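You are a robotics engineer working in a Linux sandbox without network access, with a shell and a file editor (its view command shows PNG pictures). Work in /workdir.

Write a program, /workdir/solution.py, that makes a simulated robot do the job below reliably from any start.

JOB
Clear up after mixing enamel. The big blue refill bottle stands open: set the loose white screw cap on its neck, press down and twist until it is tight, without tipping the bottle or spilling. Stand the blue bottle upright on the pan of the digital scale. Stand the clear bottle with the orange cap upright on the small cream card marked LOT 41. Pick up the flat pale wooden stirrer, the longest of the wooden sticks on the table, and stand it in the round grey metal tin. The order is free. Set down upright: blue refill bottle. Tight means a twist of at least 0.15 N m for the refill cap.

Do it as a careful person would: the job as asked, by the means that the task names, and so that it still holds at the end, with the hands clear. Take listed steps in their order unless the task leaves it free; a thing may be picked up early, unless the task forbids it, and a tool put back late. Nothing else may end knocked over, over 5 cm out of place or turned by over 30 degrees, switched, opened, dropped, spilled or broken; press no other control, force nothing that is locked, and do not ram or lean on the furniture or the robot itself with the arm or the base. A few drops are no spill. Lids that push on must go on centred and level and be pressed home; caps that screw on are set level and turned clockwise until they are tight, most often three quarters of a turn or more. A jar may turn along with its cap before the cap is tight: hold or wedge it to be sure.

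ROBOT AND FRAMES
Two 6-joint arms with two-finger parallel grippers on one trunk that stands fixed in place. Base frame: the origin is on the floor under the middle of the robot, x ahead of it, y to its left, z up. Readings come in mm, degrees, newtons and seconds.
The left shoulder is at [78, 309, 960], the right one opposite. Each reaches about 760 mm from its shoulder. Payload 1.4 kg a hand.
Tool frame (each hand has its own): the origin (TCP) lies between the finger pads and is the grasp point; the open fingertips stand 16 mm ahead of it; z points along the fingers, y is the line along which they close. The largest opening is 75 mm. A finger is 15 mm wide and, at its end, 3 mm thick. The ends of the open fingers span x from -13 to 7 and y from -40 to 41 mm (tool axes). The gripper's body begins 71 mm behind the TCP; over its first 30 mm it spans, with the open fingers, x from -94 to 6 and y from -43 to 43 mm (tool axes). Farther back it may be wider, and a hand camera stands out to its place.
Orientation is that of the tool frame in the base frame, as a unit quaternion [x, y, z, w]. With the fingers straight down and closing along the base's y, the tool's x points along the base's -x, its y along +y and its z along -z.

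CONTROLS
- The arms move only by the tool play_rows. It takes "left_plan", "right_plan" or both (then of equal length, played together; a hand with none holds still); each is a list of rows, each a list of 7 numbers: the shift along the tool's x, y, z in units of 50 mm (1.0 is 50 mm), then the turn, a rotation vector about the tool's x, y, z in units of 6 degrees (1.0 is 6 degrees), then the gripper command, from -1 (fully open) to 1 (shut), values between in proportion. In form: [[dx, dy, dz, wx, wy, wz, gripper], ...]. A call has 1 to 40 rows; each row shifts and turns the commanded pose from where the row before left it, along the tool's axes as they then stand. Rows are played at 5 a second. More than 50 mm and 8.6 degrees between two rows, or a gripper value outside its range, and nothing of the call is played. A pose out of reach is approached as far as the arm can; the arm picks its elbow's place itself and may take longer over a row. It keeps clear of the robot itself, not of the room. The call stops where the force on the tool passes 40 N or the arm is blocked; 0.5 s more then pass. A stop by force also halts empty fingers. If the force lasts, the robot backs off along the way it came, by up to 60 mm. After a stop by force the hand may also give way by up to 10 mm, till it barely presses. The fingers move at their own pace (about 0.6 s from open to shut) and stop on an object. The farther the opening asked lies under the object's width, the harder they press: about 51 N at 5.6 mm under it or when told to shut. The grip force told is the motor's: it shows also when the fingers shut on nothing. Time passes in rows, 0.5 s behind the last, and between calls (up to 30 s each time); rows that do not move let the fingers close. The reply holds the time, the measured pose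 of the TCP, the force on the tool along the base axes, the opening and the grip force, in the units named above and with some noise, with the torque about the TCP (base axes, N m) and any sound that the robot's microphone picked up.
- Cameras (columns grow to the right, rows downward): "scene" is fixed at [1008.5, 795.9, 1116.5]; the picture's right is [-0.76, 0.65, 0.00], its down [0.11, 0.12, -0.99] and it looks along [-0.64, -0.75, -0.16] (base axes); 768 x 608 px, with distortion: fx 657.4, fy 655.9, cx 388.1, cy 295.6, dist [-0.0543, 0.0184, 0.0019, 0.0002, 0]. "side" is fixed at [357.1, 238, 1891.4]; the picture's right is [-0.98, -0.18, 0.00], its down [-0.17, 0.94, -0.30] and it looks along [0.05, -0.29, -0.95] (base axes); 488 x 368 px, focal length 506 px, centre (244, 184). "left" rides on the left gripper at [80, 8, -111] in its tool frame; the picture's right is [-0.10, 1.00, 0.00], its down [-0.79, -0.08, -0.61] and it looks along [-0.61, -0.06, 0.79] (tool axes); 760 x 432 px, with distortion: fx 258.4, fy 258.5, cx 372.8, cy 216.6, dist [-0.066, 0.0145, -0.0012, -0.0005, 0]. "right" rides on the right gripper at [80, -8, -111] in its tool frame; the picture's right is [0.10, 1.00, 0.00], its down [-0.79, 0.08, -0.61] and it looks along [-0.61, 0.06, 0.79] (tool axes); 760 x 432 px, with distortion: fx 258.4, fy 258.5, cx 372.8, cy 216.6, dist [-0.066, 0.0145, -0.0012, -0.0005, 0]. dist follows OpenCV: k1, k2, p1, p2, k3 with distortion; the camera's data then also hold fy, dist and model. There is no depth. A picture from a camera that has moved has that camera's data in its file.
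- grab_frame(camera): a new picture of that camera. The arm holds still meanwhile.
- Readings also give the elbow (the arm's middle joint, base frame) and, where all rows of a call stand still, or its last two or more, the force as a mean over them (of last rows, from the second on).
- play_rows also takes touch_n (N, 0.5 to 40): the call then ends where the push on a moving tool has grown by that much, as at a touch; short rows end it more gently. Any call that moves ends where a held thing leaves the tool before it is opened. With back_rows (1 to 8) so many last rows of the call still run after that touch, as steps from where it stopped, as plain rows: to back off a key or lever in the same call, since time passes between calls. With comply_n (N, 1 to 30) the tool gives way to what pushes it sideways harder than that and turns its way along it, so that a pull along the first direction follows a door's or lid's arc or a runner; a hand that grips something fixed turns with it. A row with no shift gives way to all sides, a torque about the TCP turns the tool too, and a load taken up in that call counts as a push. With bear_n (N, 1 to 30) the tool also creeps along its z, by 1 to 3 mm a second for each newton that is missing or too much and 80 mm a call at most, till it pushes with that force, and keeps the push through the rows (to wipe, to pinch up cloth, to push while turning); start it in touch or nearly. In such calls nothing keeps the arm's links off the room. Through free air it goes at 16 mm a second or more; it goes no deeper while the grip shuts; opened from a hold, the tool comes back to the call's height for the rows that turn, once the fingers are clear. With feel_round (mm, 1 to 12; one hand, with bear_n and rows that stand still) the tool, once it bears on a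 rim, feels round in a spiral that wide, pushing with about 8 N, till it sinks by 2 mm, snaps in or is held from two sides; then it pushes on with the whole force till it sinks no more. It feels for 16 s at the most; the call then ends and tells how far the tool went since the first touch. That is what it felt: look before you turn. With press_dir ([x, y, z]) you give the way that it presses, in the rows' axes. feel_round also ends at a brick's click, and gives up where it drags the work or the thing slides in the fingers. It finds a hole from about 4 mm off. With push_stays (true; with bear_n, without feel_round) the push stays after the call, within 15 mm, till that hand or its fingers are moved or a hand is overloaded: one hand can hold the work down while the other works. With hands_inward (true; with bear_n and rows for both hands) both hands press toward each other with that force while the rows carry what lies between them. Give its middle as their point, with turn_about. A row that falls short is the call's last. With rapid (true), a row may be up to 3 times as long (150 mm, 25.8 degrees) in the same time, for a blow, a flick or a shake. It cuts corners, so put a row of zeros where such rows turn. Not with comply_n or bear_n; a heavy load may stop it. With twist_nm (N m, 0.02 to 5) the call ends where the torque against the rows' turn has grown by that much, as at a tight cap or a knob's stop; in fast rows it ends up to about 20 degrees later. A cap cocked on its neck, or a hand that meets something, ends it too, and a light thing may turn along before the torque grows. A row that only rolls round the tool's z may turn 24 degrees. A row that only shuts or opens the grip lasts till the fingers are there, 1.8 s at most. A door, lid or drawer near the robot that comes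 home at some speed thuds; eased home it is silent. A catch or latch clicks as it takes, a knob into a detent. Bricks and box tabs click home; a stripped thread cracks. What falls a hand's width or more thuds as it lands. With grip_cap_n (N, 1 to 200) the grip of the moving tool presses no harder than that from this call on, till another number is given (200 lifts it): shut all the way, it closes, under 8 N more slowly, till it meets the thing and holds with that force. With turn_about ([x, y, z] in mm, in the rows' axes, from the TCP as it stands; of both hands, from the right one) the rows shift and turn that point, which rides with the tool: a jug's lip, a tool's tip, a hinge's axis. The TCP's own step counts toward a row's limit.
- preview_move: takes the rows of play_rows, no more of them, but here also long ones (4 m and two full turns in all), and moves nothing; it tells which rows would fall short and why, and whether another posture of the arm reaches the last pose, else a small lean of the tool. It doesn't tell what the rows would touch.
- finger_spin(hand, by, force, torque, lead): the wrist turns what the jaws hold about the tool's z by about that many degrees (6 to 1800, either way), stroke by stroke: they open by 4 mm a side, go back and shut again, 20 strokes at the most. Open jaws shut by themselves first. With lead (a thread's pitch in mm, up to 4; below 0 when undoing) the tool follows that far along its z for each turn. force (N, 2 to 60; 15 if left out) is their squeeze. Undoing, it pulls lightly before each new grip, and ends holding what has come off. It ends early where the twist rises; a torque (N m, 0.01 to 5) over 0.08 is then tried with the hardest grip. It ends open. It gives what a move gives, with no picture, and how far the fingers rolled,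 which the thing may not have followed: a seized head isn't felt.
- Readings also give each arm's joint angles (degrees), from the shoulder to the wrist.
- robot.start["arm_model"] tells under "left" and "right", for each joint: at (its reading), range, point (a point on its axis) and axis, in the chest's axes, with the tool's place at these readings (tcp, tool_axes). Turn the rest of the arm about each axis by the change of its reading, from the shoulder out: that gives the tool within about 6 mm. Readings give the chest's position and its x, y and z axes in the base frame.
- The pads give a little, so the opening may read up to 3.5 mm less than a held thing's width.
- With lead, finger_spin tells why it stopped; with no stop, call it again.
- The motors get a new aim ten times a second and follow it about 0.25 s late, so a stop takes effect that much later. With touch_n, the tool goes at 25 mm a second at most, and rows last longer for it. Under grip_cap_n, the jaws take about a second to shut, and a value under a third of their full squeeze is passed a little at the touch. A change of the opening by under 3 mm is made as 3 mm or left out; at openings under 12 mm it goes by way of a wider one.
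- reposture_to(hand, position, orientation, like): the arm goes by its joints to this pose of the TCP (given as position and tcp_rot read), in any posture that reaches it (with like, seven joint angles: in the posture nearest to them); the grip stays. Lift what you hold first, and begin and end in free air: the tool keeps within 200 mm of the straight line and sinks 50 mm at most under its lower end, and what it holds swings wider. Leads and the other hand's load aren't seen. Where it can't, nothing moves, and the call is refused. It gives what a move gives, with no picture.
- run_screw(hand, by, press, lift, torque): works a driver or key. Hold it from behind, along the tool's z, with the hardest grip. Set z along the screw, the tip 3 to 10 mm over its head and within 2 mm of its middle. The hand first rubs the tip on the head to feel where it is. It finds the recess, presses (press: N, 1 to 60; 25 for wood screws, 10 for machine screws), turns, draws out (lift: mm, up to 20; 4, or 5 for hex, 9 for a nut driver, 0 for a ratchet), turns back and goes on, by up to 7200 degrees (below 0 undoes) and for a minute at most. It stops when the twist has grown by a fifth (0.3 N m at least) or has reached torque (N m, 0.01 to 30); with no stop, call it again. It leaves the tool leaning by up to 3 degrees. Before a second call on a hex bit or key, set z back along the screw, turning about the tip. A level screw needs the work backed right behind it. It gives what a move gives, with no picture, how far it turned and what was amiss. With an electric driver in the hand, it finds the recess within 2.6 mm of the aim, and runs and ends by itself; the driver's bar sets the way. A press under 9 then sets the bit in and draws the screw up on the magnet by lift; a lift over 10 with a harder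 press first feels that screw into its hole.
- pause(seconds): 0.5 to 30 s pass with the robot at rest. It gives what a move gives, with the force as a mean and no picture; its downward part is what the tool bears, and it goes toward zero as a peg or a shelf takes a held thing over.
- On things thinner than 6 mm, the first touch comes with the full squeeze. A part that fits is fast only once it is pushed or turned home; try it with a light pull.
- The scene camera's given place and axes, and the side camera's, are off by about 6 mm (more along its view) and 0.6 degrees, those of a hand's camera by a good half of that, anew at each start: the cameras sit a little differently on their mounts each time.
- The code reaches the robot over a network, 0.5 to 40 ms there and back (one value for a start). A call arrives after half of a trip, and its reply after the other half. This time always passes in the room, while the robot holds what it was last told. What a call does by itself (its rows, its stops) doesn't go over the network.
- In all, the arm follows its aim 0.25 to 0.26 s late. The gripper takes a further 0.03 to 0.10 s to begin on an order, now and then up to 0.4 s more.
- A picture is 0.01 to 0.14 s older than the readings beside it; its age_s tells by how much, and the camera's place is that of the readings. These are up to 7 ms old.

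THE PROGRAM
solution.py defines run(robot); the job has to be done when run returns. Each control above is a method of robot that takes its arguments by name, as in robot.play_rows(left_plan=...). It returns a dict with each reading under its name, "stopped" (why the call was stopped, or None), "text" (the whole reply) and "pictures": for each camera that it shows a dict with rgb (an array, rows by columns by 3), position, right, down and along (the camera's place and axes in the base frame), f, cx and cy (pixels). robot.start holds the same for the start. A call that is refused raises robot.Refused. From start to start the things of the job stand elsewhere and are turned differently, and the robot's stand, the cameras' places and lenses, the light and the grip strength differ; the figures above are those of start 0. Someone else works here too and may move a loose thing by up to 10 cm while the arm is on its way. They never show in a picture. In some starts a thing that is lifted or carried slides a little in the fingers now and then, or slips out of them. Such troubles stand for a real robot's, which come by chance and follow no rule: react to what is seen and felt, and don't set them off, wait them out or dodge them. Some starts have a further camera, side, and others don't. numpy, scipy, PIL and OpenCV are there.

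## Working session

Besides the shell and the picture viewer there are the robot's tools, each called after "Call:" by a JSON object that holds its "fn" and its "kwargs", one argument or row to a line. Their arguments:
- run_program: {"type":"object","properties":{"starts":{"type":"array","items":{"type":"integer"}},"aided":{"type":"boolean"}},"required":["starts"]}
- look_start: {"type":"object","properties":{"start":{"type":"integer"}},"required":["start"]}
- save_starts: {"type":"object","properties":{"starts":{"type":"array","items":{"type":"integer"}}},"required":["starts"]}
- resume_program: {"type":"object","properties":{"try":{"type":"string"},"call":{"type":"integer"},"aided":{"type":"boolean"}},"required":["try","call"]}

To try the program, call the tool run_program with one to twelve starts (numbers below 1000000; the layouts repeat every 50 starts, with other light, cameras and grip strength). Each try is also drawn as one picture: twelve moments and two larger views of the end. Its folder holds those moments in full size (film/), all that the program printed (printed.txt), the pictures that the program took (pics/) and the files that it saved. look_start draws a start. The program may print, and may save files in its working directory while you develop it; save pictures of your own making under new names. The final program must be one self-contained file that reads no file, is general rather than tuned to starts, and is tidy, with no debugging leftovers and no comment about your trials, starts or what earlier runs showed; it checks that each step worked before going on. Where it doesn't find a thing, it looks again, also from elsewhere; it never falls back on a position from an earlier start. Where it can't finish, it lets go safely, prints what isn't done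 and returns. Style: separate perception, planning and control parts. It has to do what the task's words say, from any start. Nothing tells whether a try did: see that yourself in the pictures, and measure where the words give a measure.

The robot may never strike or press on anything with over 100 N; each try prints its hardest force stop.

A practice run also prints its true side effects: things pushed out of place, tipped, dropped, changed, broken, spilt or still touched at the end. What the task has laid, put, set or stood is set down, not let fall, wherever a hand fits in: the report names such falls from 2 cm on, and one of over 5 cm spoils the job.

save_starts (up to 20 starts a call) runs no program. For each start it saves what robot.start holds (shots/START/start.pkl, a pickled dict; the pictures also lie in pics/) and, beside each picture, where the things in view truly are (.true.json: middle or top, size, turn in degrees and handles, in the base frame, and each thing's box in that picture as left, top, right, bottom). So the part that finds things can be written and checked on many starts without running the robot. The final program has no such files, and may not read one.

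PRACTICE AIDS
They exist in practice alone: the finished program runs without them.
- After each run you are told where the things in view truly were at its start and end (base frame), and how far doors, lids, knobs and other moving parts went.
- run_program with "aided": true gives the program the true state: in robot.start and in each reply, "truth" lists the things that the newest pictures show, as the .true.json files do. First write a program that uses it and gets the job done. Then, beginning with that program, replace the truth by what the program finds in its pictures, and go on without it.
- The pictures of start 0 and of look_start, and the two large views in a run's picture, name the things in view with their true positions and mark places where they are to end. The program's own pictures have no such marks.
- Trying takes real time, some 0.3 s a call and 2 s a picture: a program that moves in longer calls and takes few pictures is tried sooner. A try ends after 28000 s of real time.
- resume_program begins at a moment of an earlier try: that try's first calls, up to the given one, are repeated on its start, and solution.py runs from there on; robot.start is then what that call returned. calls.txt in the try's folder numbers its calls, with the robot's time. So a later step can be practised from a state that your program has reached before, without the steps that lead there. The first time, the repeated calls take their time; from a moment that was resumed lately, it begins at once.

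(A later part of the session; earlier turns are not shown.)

```bash
cd /workdir; cat > tools/summ2.py <<'E'
import pickle, json, glob, sys, os
import numpy as np
names=set()
for s in sorted(int(x) for x in os.listdir('shots')):
    d=pickle.load(open(f'shots/{s}/start.pkl','rb'))
    th={}
    for f in glob.glob(f'shots/{s}/pics/*.true.json'):
        for t in json.load(open(f))['things']:
            th[t['name']]=t; names.add(t['name'])
    def g(n):
        if n not in th: return '     -     '
        p=th[n].get('centre',th[n].get('top')); return '%4d,%4d,%4d'%(p[0],p[1],th[n]['yaw'])
    print('%2d'%s, len(d['pictures']), 'blue',g('blue refill bottle'),'cap',g('refill cap'),'pan',g('digital scale pan'),'hard',g('hardener bottle'),'card',g('lot card'),'tin',g('stick tin'),'stir',g('wooden stirrer'), 'z',th['blue refill bottle']['foot_top_z'], np.round(d['left_position'][:2]),np.round(d['right_position'][:2]))
print(names)
E
python3 tools/summ2.py
```

```text
 0 4 blue  446, 132,  -4 cap      -      pan  612, -20,  90 hard  378,-255,-133 card  416, -76, 148 tin  659,-176, -31 stir  620,-330,  90 z [760.0, 893.0] [277. 443.] [ 282. -174.]
 1 4 blue  397, -97,-171 cap  516,-247,  45 pan  383,-412,  45 hard  166,-466, -17 card  269,-255,-150 tin  334,-594, -68 stir  170,-636,  45 z [760.0, 893.0] [307. 298.] [ 270. -286.]
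 2 4 blue  340, 120,   6 cap  490, 240,  90 pan  512,  30,  90 hard  282,-235,  95 card  309, -34,   7 tin  625,-183, -75 stir  520,-280,  90 z [760.0, 893.0] [261.  84.] [ 299. -155.]
 3 4 blue  429, 273,-178 cap  490, 290,  90 pan  512,  80,  90 hard  419,-174, -86 card  306,  54,  48 tin  520, -92, 112 stir  520,-230,  90 z [760.0, 893.0] [239. 489.] [266. -62.]
 4 4 blue  469, 331, -66 cap      -      pan  612,  80,  90 hard  578,-196, 177 card  434,  47, 175 tin  633, -57, 152 stir  620,-230,  90 z [760.0, 893.0] [238. 489.] [266. -58.]
 5 4 blue  389, 115,  -7 cap  490, 190,  90 pan  512, -20,  90 hard  320,-344,  28 card  403,-207, -13 tin  539,-212, 121 stir  520,-330,  90 z [760.0, 893.0] [307. 300.] [ 309. -244.]
 6 4 blue  478, 317,  16 cap      -      pan  612,  80,  90 hard  608, -99,-122 card  413, -58, 146 tin  720,-123,  29 stir  620,-230,  90 z [760.0, 893.0] [243. 484.] [260. -85.]
 7 4 blue  444, 310,-142 cap  540, 290,  90 pan  562,  80,  90 hard  378,-154, -44 card  349,  69, -17 tin  689,-116,  72 stir  570,-230,  90 z [760.0, 893.0] [238. 490.] [264. -62.]
 8 4 blue  601, 202,  14 cap  540, 240,  90 pan  562,  30,  90 hard  353,-152, -58 card  390, -20, 158 tin  705,-135, -72 stir  570,-280,  90 z [760.0, 893.0] [290. 163.] [ 297. -152.]
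 9 4 blue  450, 332,  81 cap      -      pan  612,  80,  90 hard  376, -68, 162 card  509,-151, 111 tin  710, -66, 138 stir  620,-230,  90 z [760.0, 893.0] [240. 486.] [257. -94.]
10 4 blue  607, 208, -45 cap  540, 240,  90 pan  562,  30,  90 hard  437,-215,-119 card  376, -26, 168 tin  683,-227, -75 stir  570,-280,  90 z [760.0, 893.0] [264. 458.] [259. -87.]
11 4 blue  495, 167,   1 cap  540, 240,  90 pan  562,  30,  90 hard  533,-213, 147 card  368, -61,  27 tin  703,-206,  -6 stir  570,-280,  90 z [760.0, 893.0] [269. 459.] [ 297. -151.]
12 4 blue  419, 220, 132 cap  540, 190,  90 pan  562, -20,  90 hard  372,-279, -13 card  350,-118,  23 tin  646,-257,   4 stir  570,-330,  90 z [760.0, 893.0] [276. 443.] [ 251. -110.]
13 4 blue  390,  81, -18 cap  540, 190,  90 pan  562, -20,  90 hard  527,-261,  90 card  410,-244,  13 tin  679,-242, 135 stir  570,-330,  90 z [760.0, 893.0] [288. 424.] [ 288. -168.]
14 4 blue  324, 180,  68 cap  490, 240,  90 pan  512,  30,  90 hard  265,-258, 157 card  314, -42, 123 tin  543,-241,  96 stir  520,-280,  90 z [760.0, 893.0] [262.  72.] [ 251. -103.]
15 4 blue  404, 164, 179 cap  590, 240,  90 pan  612,  30,  90 hard  385,-282, -64 card  401,  43,-161 tin  648,-134,-172 stir  620,-280,  90 z [760.0, 893.0] [304. 141.] [ 301. -143.]
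16 4 blue  321, 138, 148 cap  490, 240,  90 pan  512,  30,  90 hard  325,-176, 146 card  300, -46,-180 tin  620,-147,  99 stir  520,-280,  90 z [760.0, 893.0] [254.  95.] [ 293. -159.]
17 4 blue  510, 178,-118 cap      -      pan  612, -20,  90 hard  476,-119, 139 card  438,  -6,  10 tin  670,-238, -33 stir  620,-330,  90 z [760.0, 893.0] [267. 454.] [ 290. -163.]
18 4 blue  476, 285, -17 cap      -      pan  612,  30,  90 hard  450,-309,-149 card  431,-113, -39 tin  739,-188, 104 stir  620,-280,  90 z [760.0, 893.0] [263. 460.] [ 297. -159.]
19 4 blue  427, 176,-177 cap  540, 190,  90 pan  562, -20,  90 hard  533,-245,-101 card  378,  -6, -84 tin  680,-273, -96 stir  570,-330,  90 z [760.0, 893.0] [274. 446.] [ 285. -172.]
20 4 blue  388, -81, -45 cap  587,-177,  45 pan  454,-341,  45 hard  228,-468, -52 card  231,-243, -54 tin  394,-574,-111 stir  240,-566,  45 z [760.0, 893.0] [306. 300.] [ 285. -358.]
21 4 blue  450, 300,-157 cap      -      pan  612,  80,  90 hard  479,-197, -27 card  414,  53,   9 tin  720,-153,   3 stir  620,-230,  90 z [760.0, 893.0] [244. 482.] [255. -98.]
22 4 blue  381, 193,-127 cap  490, 190,  90 pan  512, -20,  90 hard  435,-178, -35 card  295,-229,   3 tin  652,-281,  56 stir  520,-330,  90 z [760.0, 893.0] [269.  53.] [ 274. -190.]
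23 4 blue  425, 319, -67 cap      -      pan  562,  30,  90 hard  317,-142,-102 card  348,  24,-170 tin  577,-157,   3 stir  570,-280,  90 z [760.0, 893.0] [247. 482.] [257. -93.]
24 4 blue  497, 181,-116 cap      -      pan  612, -20,  90 hard  459,-203,-172 card  417, -90, 159 tin  644,-157,  93 stir  620,-330,  90 z [760.0, 893.0] [270. 451.] [ 286. -170.]
25 4 blue  466, 121, -67 cap  590, 290,  90 pan  612,  80,  90 hard  414,-182, 176 card  426,   0, -47 tin  702,-100,  16 stir  620,-230,  90 z [760.0, 893.0] [296. 154.] [ 297. -149.]
26 4 blue  293,  70, 124 cap  490, 190,  90 pan  512, -20,  90 hard  360,-289, 171 card  332,-102,-158 tin  594,-211, 145 stir  520,-330,  90 z [760.0, 893.0] [261.  75.] [ 284. -176.]
27 4 blue  382, 228,  79 cap  590, 240,  90 pan  612,  30,  90 hard  517,-237, -22 card  397,-118, 155 tin  717,-181,-146 stir  620,-280,  90 z [760.0, 893.0] [300. 143.] [ 293. -157.]
28 4 blue  458, 310, -59 cap      -      pan  562,  30,  90 hard  326,-142, 148 card  381,  54,  24 tin  684,-239,-141 stir  570,-280,  90 z [760.0, 893.0] [247. 476.] [ 248. -114.]
29 4 blue  395,-119, 167 cap  552,-212,  45 pan  419,-376,  45 hard  202,-419, -84 card  229,-290, 134 tin  335,-594, -88 stir  205,-601,  45 z [760.0, 893.0] [305. 299.] [ 237. -312.]
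30 4 blue  454, 353,  65 cap  540, 290,  90 pan  562,  80,  90 hard  318,-204,  74 card  378,   2,   9 tin  622, -97,-107 stir  570,-230,  90 z [760.0, 893.0] [239. 494.] [263. -72.]
31 4 blue  416, 178, 123 cap  540, 240,  90 pan  562,  30,  90 hard  336,-110, -23 card  477,-148, -54 tin  622,-207, -74 stir  570,-280,  90 z [760.0, 893.0] [302. 140.] [ 248. -112.]
32 4 blue  336, 196, 132 cap  540, 190,  90 pan  562, -20,  90 hard  315,-176,  19 card  354, -17,-148 tin  698,-265,   3 stir  570,-330,  90 z [760.0, 893.0] [271. 450.] [ 287. -167.]
33 4 blue  517, 300, 110 cap      -      pan  612,  80,  90 hard  436,-186, -36 card  421,  78,-176 tin  674,-102, 148 stir  620,-230,  90 z [760.0, 893.0] [242. 487.] [266. -54.]
34 4 blue  399, 261,  43 cap  590, 290,  90 pan  612,  80,  90 hard  414,-197, -79 card  517, -98, -75 tin  729,-154, -95 stir  620,-230,  90 z [760.0, 893.0] [252. 471.] [260. -82.]
35 4 blue  431, 231, 168 cap  590, 190,  90 pan  612, -20,  90 hard  605,-226, -77 card  421,-103,  -9 tin  740,-257,  78 stir  620,-330,  90 z [760.0, 893.0] [264.  68.] [ 294. -156.]
36 4 blue  349, 203,-109 cap  540, 190,  90 pan  562, -20,  90 hard  452,-258,-148 card  372,-122,  99 tin  717,-196, -83 stir  570,-330,  90 z [760.0, 893.0] [260.  79.] [ 283. -172.]
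37 4 blue  491, 218, -91 cap  540, 290,  90 pan  562,  80,  90 hard  368,-267, 112 card  352, -92, 160 tin  647,-112, -10 stir  570,-230,  90 z [760.0, 893.0] [256. 467.] [260. -78.]
38 4 blue  365, 242,  93 cap  540, 240,  90 pan  562,  30,  90 hard  482, -95, -51 card  368, -63, -22 tin  637,-108,  -4 stir  570,-280,  90 z [760.0, 893.0] [252. 472.] [256. -97.]
39 4 blue  475, 208, -68 cap      -      pan  612,  30,  90 hard  559,-222, 175 card  413, -21,-123 tin  665,-137, -27 stir  620,-280,  90 z [760.0, 893.0] [261. 463.] [ 252. -104.]
40 4 blue  426, 259, -64 cap  540, 240,  90 pan  562,  30,  90 hard  450,-200,  62 card  384,  30,  97 tin  682,-109, -46 stir  570,-280,  90 z [760.0, 893.0] [251. 472.] [ 302. -140.]
41 4 blue  405, 329, 149 cap  590, 290,  90 pan  612,  80,  90 hard  383,-133, -62 card  419,  -2,  53 tin  665,-101,   9 stir  620,-230,  90 z [760.0, 893.0] [296. 158.] [256. -96.]
42 4 blue  414, 223,-114 cap  490, 190,  90 pan  512, -20,  90 hard  368,-366, -88 card  301,-103, 141 tin  567,-211,  10 stir  520,-330,  90 z [760.0, 893.0] [268.  58.] [ 296. -163.]
43 4 blue  457, 185,-171 cap      -      pan  612, -20,  90 hard  425,-290,  10 card  432, -91,-177 tin  647,-186, 173 stir  620,-330,  90 z [760.0, 893.0] [274. 445.] [ 282. -176.]
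44 4 blue  421, 258,  75 cap  490, 240,  90 pan  512,  30,  90 hard  283,-270, -68 card  355,  43,-173 tin  578,-142,  39 stir  520,-280,  90 z [760.0, 893.0] [257. 473.] [ 250. -111.]
45 4 blue  573, 176,  10 cap  540, 240,  90 pan  562,  30,  90 hard  505,-171, 160 card  361, -12,   7 tin  688,-142,  -6 stir  570,-280,  90 z [760.0, 893.0] [261. 462.] [256. -96.]
46 4 blue  372, 214,  61 cap  540, 190,  90 pan  562, -20,  90 hard  333,-341, -65 card  377, -25,  32 tin  639,-282,  69 stir  570,-330,  90 z [760.0, 893.0] [268.  58.] [ 277. -184.]
47 4 blue  438, 244, 140 cap      -      pan  662,  30,  90 hard  415,-102,-114 card  510, -60,-180 tin  741,-229,-113 stir  670,-280,  90 z [760.0, 893.0] [258. 465.] [258. -88.]
48 4 blue  391, 105,-130 cap      -      pan  612, -20,  90 hard  469,-303,  26 card  426,-126,-145 tin  618,-195, 157 stir  620,-330,  90 z [760.0, 893.0] [283. 434.] [ 286. -171.]
49 4 blue  527, 223, -39 cap  540, 290,  90 pan  562,  80,  90 hard  394,-222, -56 card  366,  -5,   2 tin  627,-162, 111 stir  570,-230,  90 z [760.0, 893.0] [252. 468.] [256. -95.]
{'refill cap', 'lot card', 'yellow enamel bottle', 'black enamel bottle', 'black ashtray', 'cigarette butt', 'digital scale pan', 'digital scale tare button', 'spray button', 'stick tin', 'white enamel bottle', 'bottle cap', 'wooden stirrer', 'blue refill bottle', 'digital scale', 'lump of char', 'hardener bottle'}
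```

```bash
cd /workdir; cat > tools/mont.py <<'E'
import sys, cv2, numpy as np
def mont(files, cols, out, scale=1.0, labels=None):
    ims=[cv2.imread(f) if isinstance(f,str) else f for f in files]
    ims=[cv2.resize(i,None,fx=scale,fy=scale,interpolation=cv2.INTER_AREA if scale<1 else cv2.INTER_CUBIC) for i in ims]
    h=max(i.shape[0] for i in ims); w=max(i.shape[1] for i in ims)
    rows=(len(ims)+cols-1)//cols
    M=np.zeros((rows*h,cols*w,3),np.uint8)
    for k,i in enumerate(ims):
        r,c=divmod(k,cols); M[r*h:r*h+i.shape[0],c*w:c*w+i.shape[1]]=i
        if labels: cv2.putText(M,str(labels[k]),(c*w+3,r*h+16),0,0.55,(0,255,255),2)
    cv2.imwrite(out,M)
if __name__=='__main__':
    mont(sys.argv[4:],int(sys.argv[2]),sys.argv[1],float(sys.argv[3]),[f.split('/')[-1][:-4] if 'shots' not in f else f.split('/')[1] for f in sys.argv[4:]])
E
python3 tools/mont.py view/a.png 4 1 $(for i in 1 2 3 4 5 6 7 8 9 10 11 12; do echo shots/$i/pics/000_side.png; done);python3 tools/mont.py view/b.png 4 0.62 $(for i in 1 2 3 4 5 6 7 8 9 10 11 12; do echo shots/$i/pics/000_scene.png; done)
```

```text
(no output)
```

View /workdir/view/a.png

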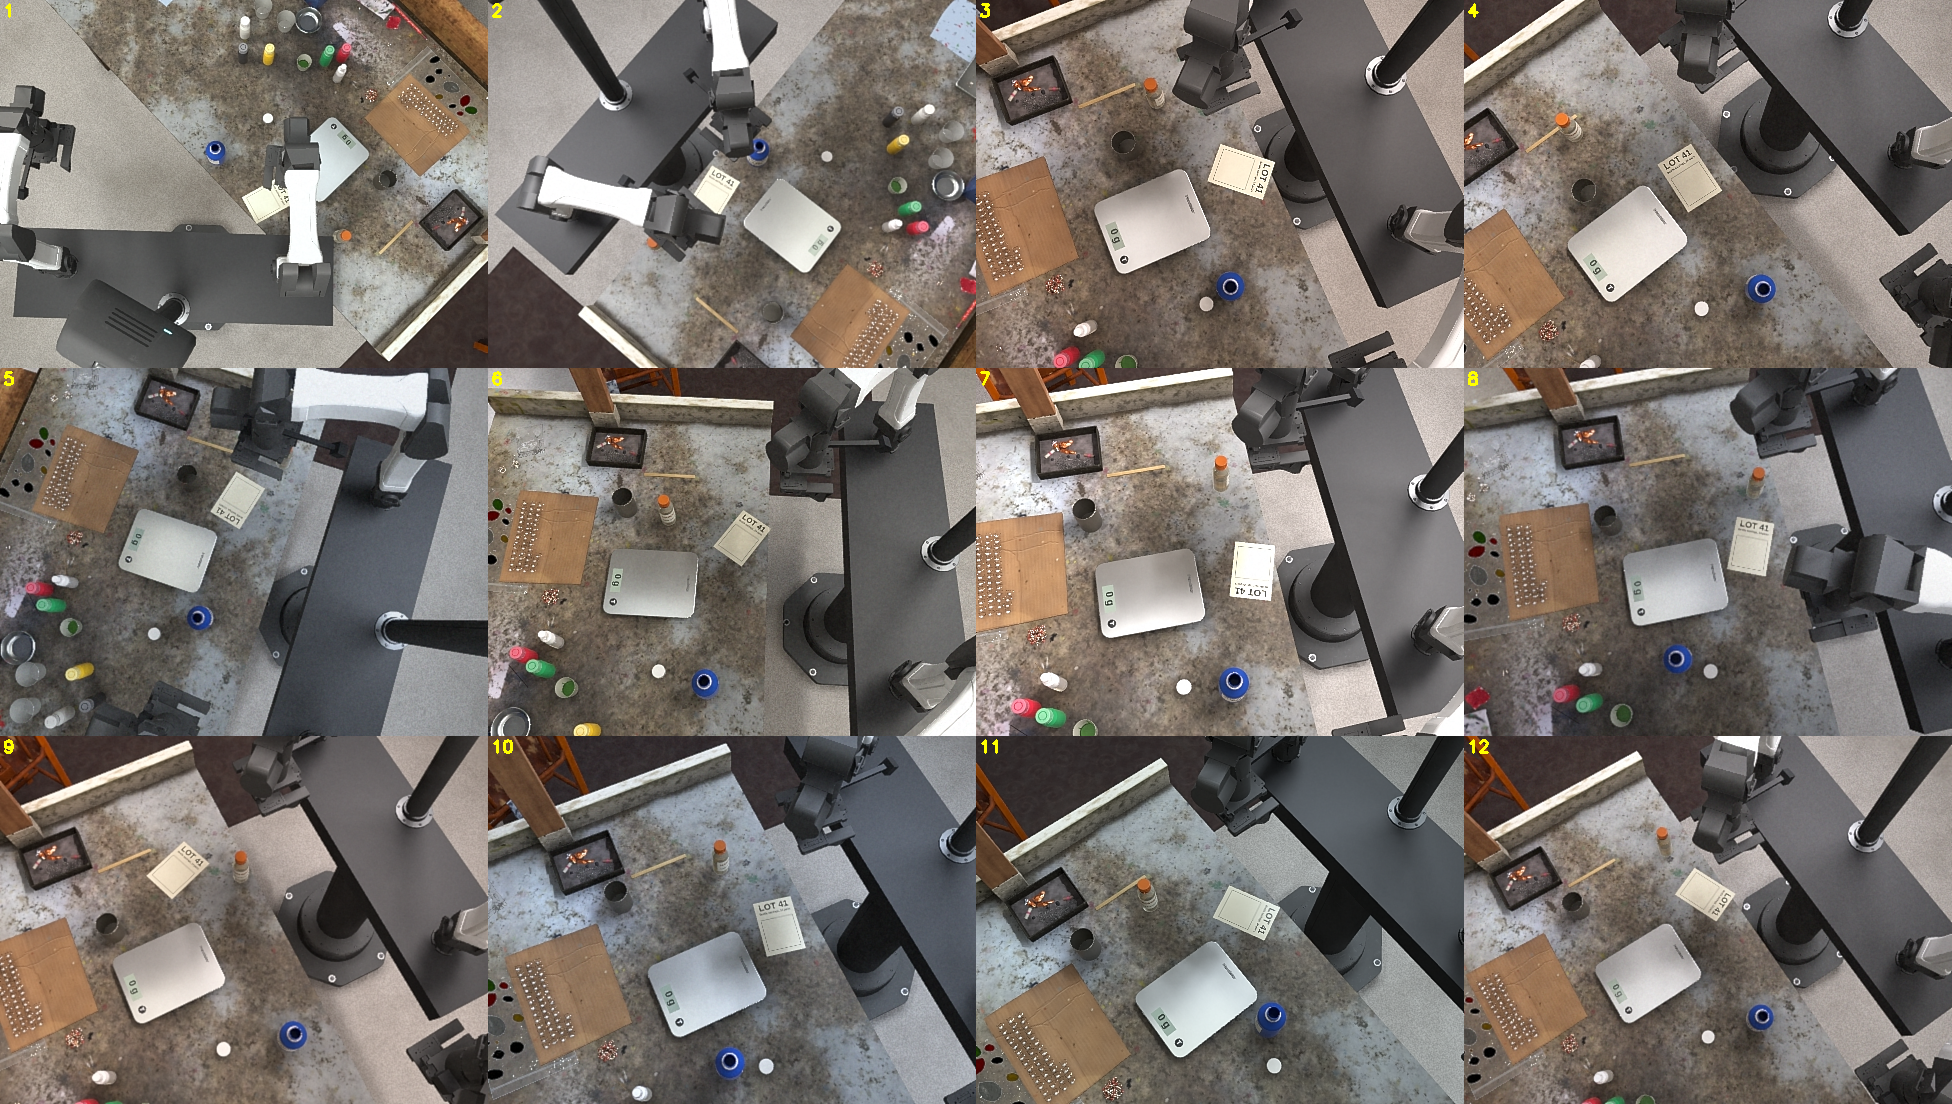

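View /workdir/view/b.png

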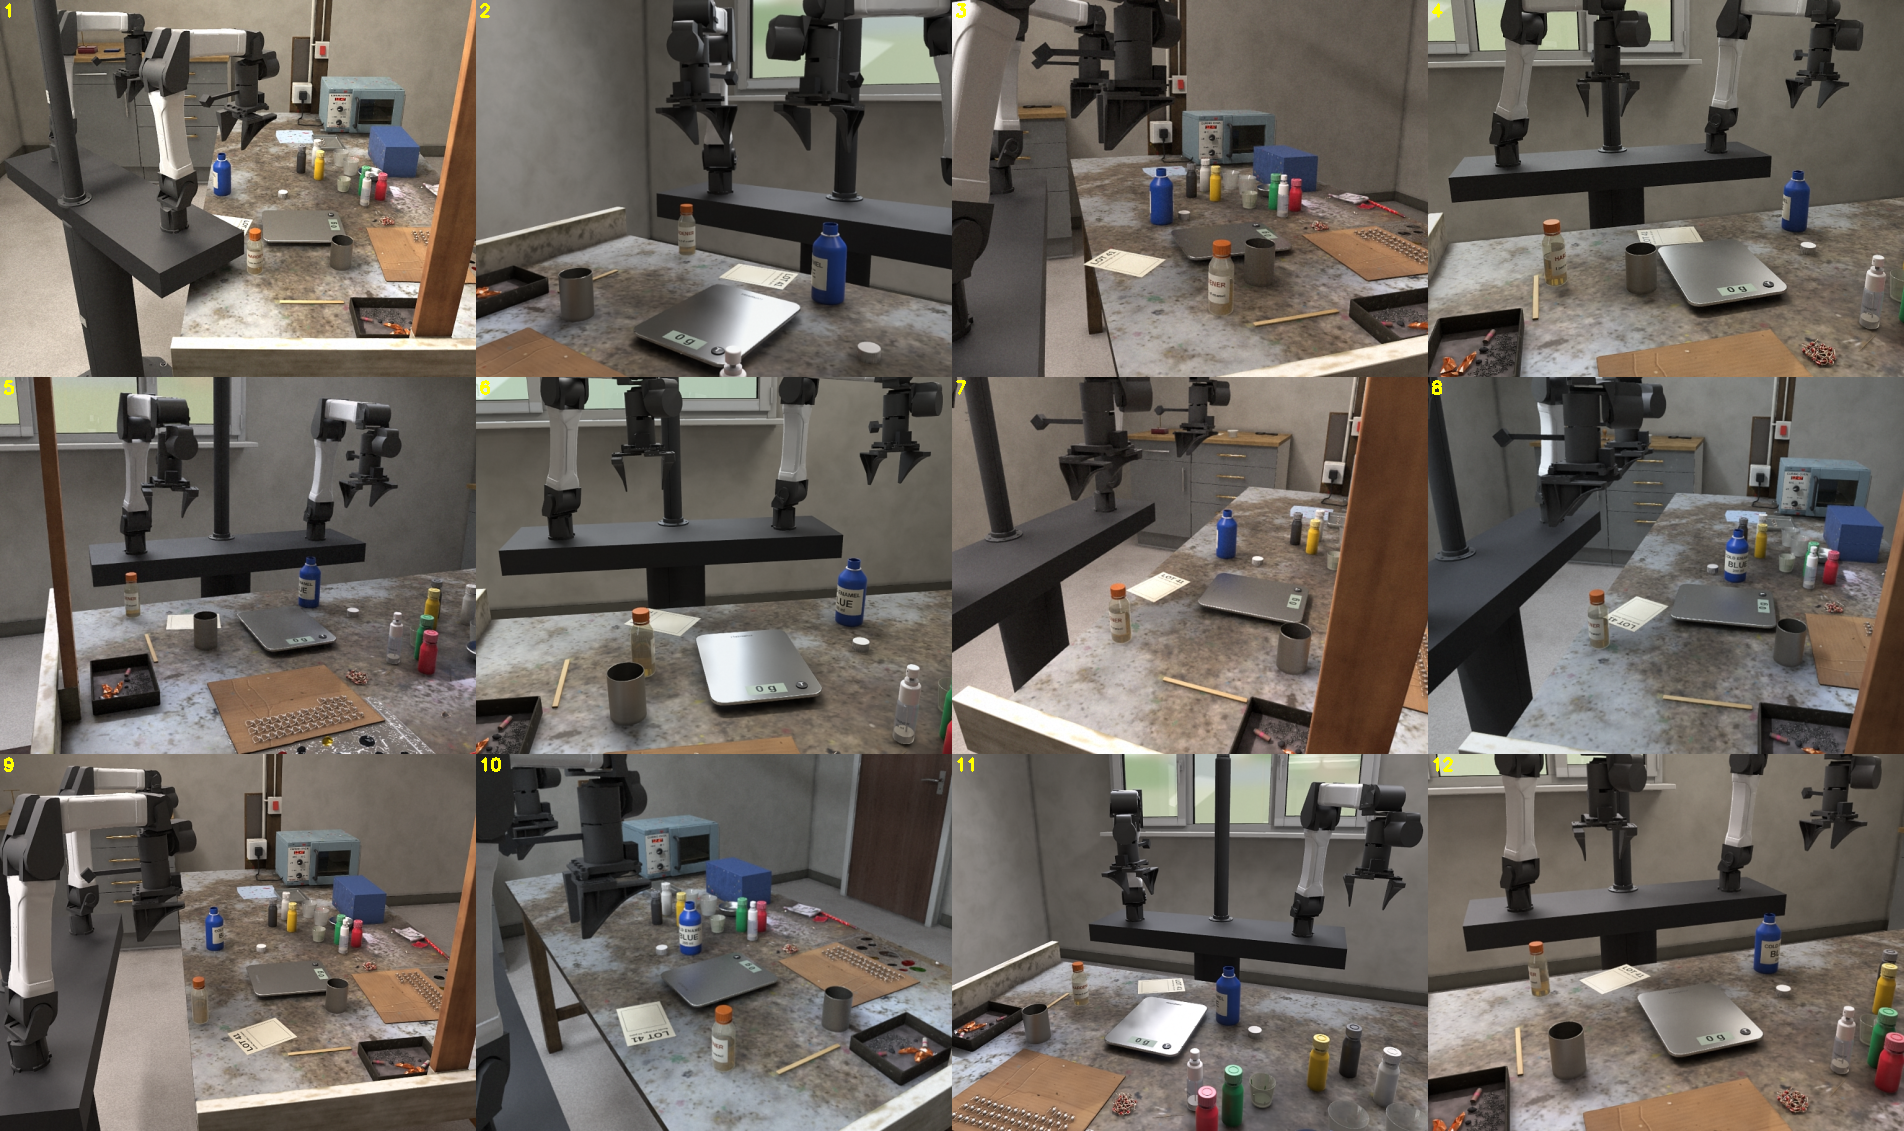

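Call:
{"fn": "save_starts", "kwargs": {
  "starts": [50,51,52,103,154,205,1006,2007,3008,4009,50010,60011,70012,800013,900014,123415,234516,345617,456718,567819]
}}

```text
shots/50: start.pkl, pics/000_scene.true.json, pics/000_right.true.json, pics/000_left.true.json, pics/000_side.true.json
shots/51: start.pkl, pics/000_scene.true.json, pics/000_right.true.json, pics/000_left.true.json, pics/000_side.true.json
shots/52: start.pkl, pics/000_scene.true.json, pics/000_right.true.json, pics/000_left.true.json, pics/000_side.true.json
shots/103: start.pkl, pics/000_scene.true.json, pics/000_right.true.json, pics/000_left.true.json, pics/000_side.true.json
shots/154: start.pkl, pics/000_scene.true.json, pics/000_right.true.json, pics/000_left.true.json, pics/000_side.true.json
shots/205: start.pkl, pics/000_scene.true.json, pics/000_right.true.json, pics/000_left.true.json, pics/000_side.true.json
shots/1006: start.pkl, pics/000_scene.true.json, pics/000_right.true.json, pics/000_left.true.json, pics/000_side.true.json
shots/2007: start.pkl, pics/000_scene.true.json, pics/000_right.true.json, pics/000_left.true.json, pics/000_side.true.json
shots/3008: start.pkl, pics/000_scene.true.json, pics/000_right.true.json, pics/000_left.true.json, pics/000_side.true.json
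shots/4009: start.pkl, pics/000_scene.true.json, pics/000_right.true.json, pics/000_left.true.json, pics/000_side.true.json
shots/50010: start.pkl, pics/000_scene.true.json, pics/000_right.true.json, pics/000_left.true.json, pics/000_side.true.json
shots/60011: start.pkl, pics/000_scene.true.json, pics/000_right.true.json, pics/000_left.true.json, pics/000_side.true.json
shots/70012: start.pkl, pics/000_scene.true.json, pics/000_right.true.json, pics/000_left.true.json, pics/000_side.true.json
shots/800013: start.pkl, pics/000_scene.true.json, pics/000_right.true.json, pics/000_left.true.json, pics/000_side.true.json
shots/900014: start.pkl, pics/000_scene.true.json, pics/000_right.true.json, pics/000_left.true.json, pics/000_side.true.json
shots/123415: start.pkl, pics/000_scene.true.json, pics/000_right.true.json, pics/000_left.true.json, pics/000_side.true.json
shots/234516: start.pkl, pics/000_scene.true.json, pics/000_right.true.json, pics/000_left.true.json, pics/000_side.true.json
shots/345617: start.pkl, pics/000_scene.true.json, pics/000_right.true.json, pics/000_left.true.json, pics/000_side.true.json
shots/456718: start.pkl, pics/000_scene.true.json, pics/000_right.true.json, pics/000_left.true.json, pics/000_side.true.json
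shots/567819: start.pkl, pics/000_scene.true.json, pics/000_right.true.json, pics/000_left.true.json, pics/000_side.true.json
```

```bash
cd /workdir; sleep 1; python3 tools/summ2.py | tail -21; python3 - <<'E'
import pickle,os,numpy as np
for s in sorted(int(x) for x in os.listdir('shots'))[::3]:
    d=pickle.load(open(f'shots/{s}/start.pkl','rb'))
    P=d['pictures']
    print(s,[(c,P[c]['rgb'].shape[:2],P[c]['f'],P[c]['cx'],P[c]['cy']) for c in P], P['side']['position'] if 'side' in P else None, P['left']['dist'][:2])
E
```

```text
50 4 blue  446, 132,  -4 cap      -      pan  612, -20,  90 hard  378,-255,-133 card  416, -76, 148 tin  659,-176, -31 stir  620,-330,  90 z [760.0, 893.0] [277. 443.] [ 301. -139.]
51 4 blue  397, -97,-172 cap  516,-248,  45 pan  383,-412,  45 hard  166,-466, -17 card  269,-255,-150 tin  334,-594, -68 stir  170,-636,  45 z [760.0, 893.0] [307. 300.] [ 301. -331.]
52 4 blue  340, 120,   6 cap  490, 240,  90 pan  512,  30,  90 hard  282,-235,  95 card  309, -34,   7 tin  625,-183, -75 stir  520,-280,  90 z [760.0, 893.0] [272. 449.] [ 249. -110.]
103 4 blue  429, 273,-178 cap  490, 290,  90 pan  512,  80,  90 hard  419,-174, -86 card  306,  54,  48 tin  520, -92, 112 stir  520,-230,  90 z [760.0, 893.0] [238. 488.] [265. -69.]
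154 4 blue  469, 331, -66 cap      -      pan  612,  80,  90 hard  578,-196, 177 card  434,  47, 175 tin  633, -57, 152 stir  620,-230,  90 z [760.0, 893.0] [238. 489.] [ 398. -300.]
205 4 blue  389, 115,  -7 cap  490, 190,  90 pan  512, -20,  90 hard  320,-344,  28 card  403,-207, -13 tin  539,-212, 121 stir  520,-330,  90 z [760.0, 893.0] [307. 300.] [ 273. -191.]
1006 4 blue  478, 317,  16 cap      -      pan  612,  80,  90 hard  608, -99,-122 card  413, -58, 146 tin  720,-123,  29 stir  620,-230,  90 z [760.0, 893.0] [240. 483.] [ 255. -100.]
2007 4 blue  444, 310,-142 cap  540, 290,  90 pan  562,  80,  90 hard  378,-154, -44 card  349,  69, -17 tin  689,-116,  72 stir  570,-230,  90 z [760.0, 893.0] [238. 490.] [263. -76.]
3008 4 blue  601, 202,  14 cap  540, 240,  90 pan  562,  30,  90 hard  353,-152, -58 card  390, -20, 158 tin  705,-135, -72 stir  570,-280,  90 z [760.0, 893.0] [257. 465.] [ 255. -100.]
4009 4 blue  450, 332,  81 cap  590, 290,  90 pan  612,  80,  90 hard  376, -68, 162 card  509,-151, 111 tin  710, -66, 138 stir  620,-230,  90 z [760.0, 893.0] [298. 146.] [258. -89.]
50010 4 blue  607, 208, -45 cap  540, 240,  90 pan  562,  30,  90 hard  437,-215,-119 card  376, -26, 168 tin  683,-227, -75 stir  570,-280,  90 z [760.0, 893.0] [294. 158.] [ 252. -107.]
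60011 4 blue  495, 167,   1 cap  540, 240,  90 pan  562,  30,  90 hard  533,-213, 147 card  368, -61,  27 tin  703,-206,  -6 stir  570,-280,  90 z [760.0, 893.0] [267. 456.] [ 301. -152.]
70012 4 blue  419, 220, 132 cap  540, 190,  90 pan  562, -20,  90 hard  372,-279, -13 card  350,-118,  23 tin  646,-257,   4 stir  570,-330,  90 z [760.0, 893.0] [278. 442.] [ 298. -156.]
123415 4 blue  404, 164, 179 cap      -      pan  612,  30,  90 hard  385,-282, -64 card  401,  43,-161 tin  648,-134,-172 stir  620,-280,  90 z [760.0, 893.0] [263. 459.] [256. -92.]
234516 4 blue  321, 138, 148 cap  490, 240,  90 pan  512,  30,  90 hard  325,-176, 146 card  300, -46,-180 tin  620,-147,  99 stir  520,-280,  90 z [760.0, 893.0] [266. 456.] [ 255. -100.]
345617 4 blue  510, 178,-118 cap      -      pan  612, -20,  90 hard  476,-119, 139 card  438,  -6,  10 tin  670,-238, -33 stir  620,-330,  90 z [760.0, 893.0] [267. 454.] [ 302. -142.]
456718 4 blue  476, 285, -17 cap      -      pan  612,  30,  90 hard  450,-309,-149 card  431,-113, -39 tin  739,-188, 104 stir  620,-280,  90 z [760.0, 893.0] [263. 460.] [ 300. -147.]
567819 4 blue  427, 176,-177 cap  540, 190,  90 pan  562, -20,  90 hard  533,-245,-101 card  378,  -6, -84 tin  680,-273, -96 stir  570,-330,  90 z [760.0, 893.0] [275. 447.] [ 280. -181.]
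800013 4 blue  390,  81, -18 cap  540, 190,  90 pan  562, -20,  90 hard  527,-261,  90 card  410,-244,  13 tin  679,-242, 135 stir  570,-330,  90 z [760.0, 893.0] [288. 424.] [ 310. -245.]
900014 4 blue  324, 180,  68 cap  490, 240,  90 pan  512,  30,  90 hard  265,-258, 157 card  314, -42, 123 tin  543,-241,  96 stir  520,-280,  90 z [760.0, 893.0] [270. 450.] [ 292. -158.]
{'yellow enamel bottle', 'thinner spray bottle', 'digital scale pan', 'white enamel bottle', 'hardener bottle', 'lump of char', 'digital scale tare button', 'refill cap', 'black ashtray', 'cigarette butt', 'bottle cap', 'lot card', 'red earring', 'twisted foil scrap', 'wooden stirrer', 'stick tin', 'black enamel bottle', 'spray button', 'digital scale', 'blue refill bottle'}
0 [('scene', (608, 768), 657.4, 388.1, 295.6), ('right', (432, 760), 258.4, 372.8, 216.6), ('left', (432, 760), 258.4, 372.8, 216.6), ('side', (368, 488), 505.5, 244.0, 184.0)] [ 357.1  238.  1891.4] [-0.066   0.0145]
3 [('scene', (608, 768), 748.7, 388.1, 295.6), ('right', (432, 760), 258.4, 372.8, 216.6), ('left', (432, 760), 258.4, 372.8, 216.6), ('side', (368, 488), 505.5, 244.0, 184.0)] [ 430.4  241.6 1878.9] [-0.066   0.0145]
6 [('scene', (608, 768), 771.7, 388.1, 295.6), ('right', (432, 760), 258.4, 372.8, 216.6), ('left', (432, 760), 258.4, 372.8, 216.6), ('side', (368, 488), 452.9, 244.0, 184.0)] [ 423.7  401.9 1836.6] [-0.066   0.0145]
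9 [('scene', (608, 768), 778.0, 388.1, 295.6), ('right', (432, 760), 258.4, 372.8, 216.6), ('left', (432, 760), 258.4, 372.8, 216.6), ('side', (368, 488), 474.7, 244.0, 184.0)] [ 575.5  361.3 1836.3] [-0.066   0.0145]
12 [('scene', (608, 768), 728.3, 388.1, 295.6), ('right', (432, 760), 258.4, 372.8, 216.6), ('left', (432, 760), 258.4, 372.8, 216.6), ('side', (368, 488), 456.1, 244.0, 184.0)] [ 553.2  215.9 1879.6] [-0.066   0.0145]
15 [('scene', (608, 768), 778.0, 388.1, 295.6), ('right', (432, 760), 258.4, 372.8, 216.6), ('left', (432, 760), 258.4, 372.8, 216.6), ('side', (368, 488), 489.6, 244.0, 184.0)] [ 508.9   86.2 1809.1] [-0.066   0.0145]
18 [('scene', (608, 768), 581.0, 388.1, 295.6), ('right', (432, 760), 258.4, 372.8, 216.6), ('left', (432, 760), 258.4, 372.8, 216.6), ('side', (368, 488), 482.1, 244.0, 184.0)] [ 526.8  380.2 1805.1] [-0.066   0.0145]
21 [('scene', (608, 768), 692.9, 388.1, 295.6), ('right', (432, 760), 258.4, 372.8, 216.6), ('left', (432, 760), 258.4, 372.8, 216.6), ('side', (368, 488), 465.8, 244.0, 184.0)] [ 530.7  254.1 1861.4] [-0.066   0.0145]
24 [('scene', (608, 768), 661.7, 388.1, 295.6), ('right', (432, 760), 258.4, 372.8, 216.6), ('left', (432, 760), 258.4, 372.8, 216.6), ('side', (368, 488), 505.5, 244.0, 184.0)] [ 554.3  239.1 1889.4] [-0.066   0.0145]
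27 [('scene', (608, 768), 655.1, 388.1, 295.6), ('right', (432, 760), 258.4, 372.8, 216.6), ('left', (432, 760), 258.4, 372.8, 216.6), ('side', (368, 488), 469.4, 244.0, 184.0)] [ 428.9  279.5 1781.3] [-0.066   0.0145]
30 [('scene', (608, 768), 710.6, 388.1, 295.6), ('right', (432, 760), 258.4, 372.8, 216.6), ('left', (432, 760), 258.4, 372.8, 216.6), ('side', (368, 488), 505.5, 244.0, 184.0)] [ 617.8  398.4 2192. ] [-0.066   0.0145]
33 [('scene', (608, 768), 703.1, 388.1, 295.6), ('right', (432, 760), 258.4, 372.8, 216.6), ('left', (432, 760), 258.4, 372.8, 216.6), ('side', (368, 488), 505.5, 244.0, 184.0)] [ 445.4  210.5 1880.1] [-0.066   0.0145]
36 [('scene', (608, 768), 778.0, 388.1, 295.6), ('right', (432, 760), 258.4, 372.8, 216.6), ('left', (432, 760), 258.4, 372.8, 216.6), ('side', (368, 488), 429.1, 244.0, 184.0)] [ 466.3  231.7 1811.1] [-0.066   0.0145]
39 [('scene', (608, 768), 622.2, 388.1, 295.6), ('right', (432, 760), 258.4, 372.8, 216.6), ('left', (432, 760), 258.4, 372.8, 216.6), ('side', (368, 488), 505.5, 244.0, 184.0)] [ 355.   324.6 2221.9] [-0.066   0.0145]
42 [('scene', (608, 768), 692.3, 388.1, 295.6), ('right', (432, 760), 258.4, 372.8, 216.6), ('left', (432, 760), 258.4, 372.8, 216.6), ('side', (368, 488), 505.5, 244.0, 184.0)] [ 539.   146.9 2148.6] [-0.066   0.0145]
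45 [('scene', (608, 768), 653.1, 388.1, 295.6), ('right', (432, 760), 258.4, 372.8, 216.6), ('left', (432, 760), 258.4, 372.8, 216.6), ('side', (368, 488), 505.5, 244.0, 184.0)] [ 583.9  328.1 1837. ] [-0.066   0.0145]
48 [('scene', (608, 768), 636.8, 388.1, 295.6), ('right', (432, 760), 258.4, 372.8, 216.6), ('left', (432, 760), 258.4, 372.8, 216.6), ('side', (368, 488), 505.5, 244.0, 184.0)] [ 478.6  206.5 1901.1] [-0.066   0.0145]
51 [('scene', (608, 768), 633.2, 388.1, 295.6), ('right', (432, 760), 258.4, 372.8, 216.6), ('left', (432, 760), 258.4, 372.8, 216.6), ('side', (368, 488), 387.2, 244.0, 184.0)] [ 256.6 -117.1 2270.3] [-0.066   0.0145]
154 [('scene', (608, 768), 742.3, 388.1, 295.6), ('right', (432, 760), 258.4, 372.8, 216.6), ('left', (432, 760), 258.4, 372.8, 216.6), ('side', (368, 488), 452.1, 244.0, 184.0)] [ 425.7  304.  1836.7] [-0.066   0.0145]
2007 [('scene', (608, 768), 626.1, 388.1, 295.6), ('right', (432, 760), 258.4, 372.8, 216.6), ('left', (432, 760), 258.4, 372.8, 216.6), ('side', (368, 488), 456.5, 244.0, 184.0)] [ 443.6  183.4 1870.6] [-0.066   0.0145]
50010 [('scene', (608, 768), 682.0, 388.1, 295.6), ('right', (432, 760), 258.4, 372.8, 216.6), ('left', (432, 760), 258.4, 372.8, 216.6), ('side', (368, 488), 444.4, 244.0, 184.0)] [ 570.5  275.  1739.8] [-0.066   0.0145]
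123415 [('scene', (608, 768), 612.8, 388.1, 295.6), ('right', (432, 760), 258.4, 372.8, 216.6), ('left', (432, 760), 258.4, 372.8, 216.6), ('side', (368, 488), 461.4, 244.0, 184.0)] [ 199.2 -120.3 1847.3] [-0.066   0.0145]
456718 [('scene', (608, 768), 661.8, 388.1, 295.6), ('right', (432, 760), 258.4, 372.8, 216.6), ('left', (432, 760), 258.4, 372.8, 216.6), ('side', (368, 488), 450.0, 244.0, 184.0)] [ 453.4  227.4 1848.6] [-0.066   0.0145]
900014 [('scene', (608, 768), 665.7, 388.1, 295.6), ('right', (432, 760), 258.4, 372.8, 216.6), ('left', (432, 760), 258.4, 372.8, 216.6), ('side', (368, 488), 480.2, 244.0, 184.0)] [ 295.2  306.9 1870.1] [-0.066   0.0145]
```

```bash
cd /workdir; cat > solution.py <<'E'
import os, sys, pickle, numpy as np
def show(tag,r,h='right'):
    print(tag, r['time'], r[h+'_position'], r[h+'_tcp_rot'], r[h+'_wrist_force'], r[h+'_ft_torque'], r[h+'_gripper_width'], r[h+'_joint angles'], r['stopped'], list(r['pictures']))
def run(robot):
    print(os.getcwd(), os.path.exists('/workdir/shots'), sys.version, os.cpu_count(), [m for m in dir(robot) if not m.startswith('__')])
    print(robot.start.keys())
    r=robot.play_rows(right_plan=[[0,0,0,0,0,0,-1]]*2); show('zero',r); print(r['text']); print(r.keys())
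    for i in range(3):
        r=robot.play_rows(right_plan=[[0,0,0,0,0,0,-1]]*2); show('zero',r)
    r=robot.play_rows(right_plan=[[-0.5,0,0,0,0,0,-1]]*4); show('fwd100',r)
    for i in range(3):
        r=robot.play_rows(right_plan=[[0,0,0,0,0,0,-1]]*2); show('zero',r)
    for i in range(8):
        r=robot.play_rows(right_plan=[[0,0,0.04,0,0,0,-1]]); show('down2',r)
    for i in range(8):
        r=robot.play_rows(right_plan=[[0,0,-0.04,0,0,0,-1]]); show('up2',r)
    for i in range(8):
        r=robot.play_rows(right_plan=[[0,0.04,0,0,0,0,-1]]); show('y2',r)
    for i in range(8):
        r=robot.play_rows(right_plan=[[0,-0.04,0,0,0,0,-1]]); show('-y2',r)
    r=robot.grab_frame(camera='right'); print(r['text']); print(r.keys(), {k:v for k,v in r['pictures']['right'].items() if k!='rgb'})
    r=robot.preview_move(right_plan=[[-1,0,0,0,0,0,-1]]*8); print(r)
    r=robot.pause(seconds=1); print(r['text'])
    r=robot.play_rows(right_plan=[[0,0,0,0,0,0,1]]); show('shut',r)
    r=robot.grab_frame(camera='right')
    r=robot.play_rows(right_plan=[[0,0,0,0,0,0,0]]); show('half',r)
    r=robot.grab_frame(camera='right')
    r=robot.finger_spin(hand='right',by=200,force=15,lead=3); print(r['text']); print(r.keys())
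E
```

```text
(no output)
```

Call:
{"fn": "run_program", "kwargs": {
  "starts": [0],
  "aided": true
}}

```text
start 0: the program ran to its end; ended at 39 s after 48 calls; force stops 0; side effects: none; picture: runs/005_start0/film.png
truly, at the start (base frame, mm): blue refill bottle middle [446.0, 132.0, 826.0], turned -4.0 degrees; digital scale pan top [612.0, -20.0, 778.0], turned 90.0 degrees; hardener bottle middle [378.0, -255.0, 814.0], turned -133.0 degrees; lot card middle [416.0, -76.0, 760.0], turned 148.0 degrees; wooden stirrer middle [620.0, -330.0, 762.0], turned 90.0 degrees; stick tin middle [659.0, -176.0, 795.0], turned -31.0 degrees; bottle cap middle [378.0, -255.0, 864.0], turned -133.0 degrees; bottle cap middle [665.0, 380.0, 852.0], turned 90.0 degrees
truly, at the end (base frame, mm): blue refill bottle middle [446.0, 132.0, 826.0], turned -4.0 degrees; digital scale pan top [612.0, -20.0, 778.0], turned 90.0 degrees; hardener bottle middle [378.0, -255.0, 814.0], turned -133.0 degrees; lot card middle [416.0, -76.0, 760.0], turned 148.0 degrees; wooden stirrer middle [620.0, -330.0, 762.0], turned 90.0 degrees; stick tin middle [659.0, -176.0, 795.0], turned -31.0 degrees; bottle cap middle [378.0, -255.0, 864.0], turned -133.0 degrees; digital scale middle [630.0, -20.0, 769.0], turned 90.0 degrees; bottle cap middle [665.0, 380.0, 852.0], turned 90.0 degrees
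, 'size': [27.0, 27.0, 15.0], 'yaw': 90.0, 'tilt': 0, 'foot_top_z': [844.0, 859.0]}], 'pictures': {}}
time: 32.5
left_position: [277.1, 443.0, 1018.2]
left_tcp_rot: [-0.002, 1.0, 0.006, 0.001]
left_wrist_force: [0.1, -0.5, 0.2]
left_mean force: [0.07, 0.09, 0.08]
left_ft_torque: [0.0, -0.04, -0.01]
left_gripper_width: 75.0
left_grip_force: 0.0
left_joint angles: [-28.5, 5.7, 0.0, 89.9, 84.0, 90.5, -28.2]
left_elbow: [101.0, 322.0, 1222.9]
right_position: [339.9, -172.5, 1016.1]
right_tcp_rot: [0.001, 1.0, -0.001, -0.009]
right_wrist_force: [2.9, 1.8, 1.3]
right_mean force: [4.09, 2.12, 1.51]
right_ft_torque: [0.0, 0.03, 0.02]
right_gripper_width: 75.0
right_grip_force: 0.0
right_joint angles: [21.3, 18.5, 0.0, 74.9, 87.5, 89.7, 21.4]
right_elbow: [156.7, -262.0, 1209.9]
chest position: [0.0, -0.1, 959.9]
chest axes: [[1.0, 0.0, 0.0], [0.0, 1.0, 0.0], [0.0, 0.0, 1.0]]
shut 33.6 [338.7, -173.5, 1016.5] [0.001, 1.0, 0.0, -0.009] [1.0, 1.5, 0.2] [-0.02, 0.01, -0.02] 0.0 [21.2, 18.2, 0.0, 75.2, 87.5, 89.7, 21.3] None []
half 34.8 [338.8, -173.2, 1016.5] [0.0, 1.0, 0.0, -0.007] [2.9, 1.4, 1.9] [0.04, 0.04, -0.02] 38.0 [21.3, 18.1, 0.0, 75.3, 87.3, 89.7, 21.3] None []
time: 39.0
left_position: [277.1, 443.0, 1018.2]
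left_tcp_rot: [-0.002, 1.0, 0.006, 0.001]
left_wrist_force: [-0.6, 0.0, -0.8]
left_mean force: [0.14, -0.07, -0.09]
left_ft_torque: [-0.02, 0.02, 0.0]
left_gripper_width: 75.0
left_grip_force: 0.0
left_joint angles: [-28.5, 5.7, 0.0, 89.9, 84.0, 90.5, -28.2]
left_elbow: [101.0, 322.0, 1222.9]
right_position: [338.5, -173.9, 1016.8]
right_tcp_rot: [-0.001, 1.0, 0.001, -0.009]
right_wrist_force: [1.7, 0.8, -0.2]
right_mean force: [1.29, 0.6, 0.0]
right_ft_torque: [-0.01, -0.02, -0.01]
right_gripper_width: 0.0
right_grip_force: 8.4
right_joint angles: [21.2, 18.1, 0.0, 75.3, 87.5, 89.6, 21.1]
right_elbow: [155.0, -262.9, 1211.1]
chest position: [0.0, -0.1, 959.9]
chest axes: [[1.0, 0.0, 0.0], [0.0, 1.0, 0.0], [0.0, 0.0, 1.0]]
fingers rolled: 0.0
strokes: 0
stopped: the jaws are shut, and hold nothing
dict_keys(['stopped', 'text', 'time', 'left_position', 'left_tcp_rot', 'left_wrist_force', 'left_mean force', 'left_ft_torque', 'left_gripper_width', 'left_grip_force', 'left_joint angles', 'left_elbow', 'right_position', 'right_tcp_rot', 'right_wrist_force', 'right_mean force', 'right_ft_torque', 'right_gripper_width', 'right_grip_force', 'right_joint angles', 'right_elbow', 'chest position', 'chest axes', 'fingers rolled', 'strokes', 'truth', 'pictures'])
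```

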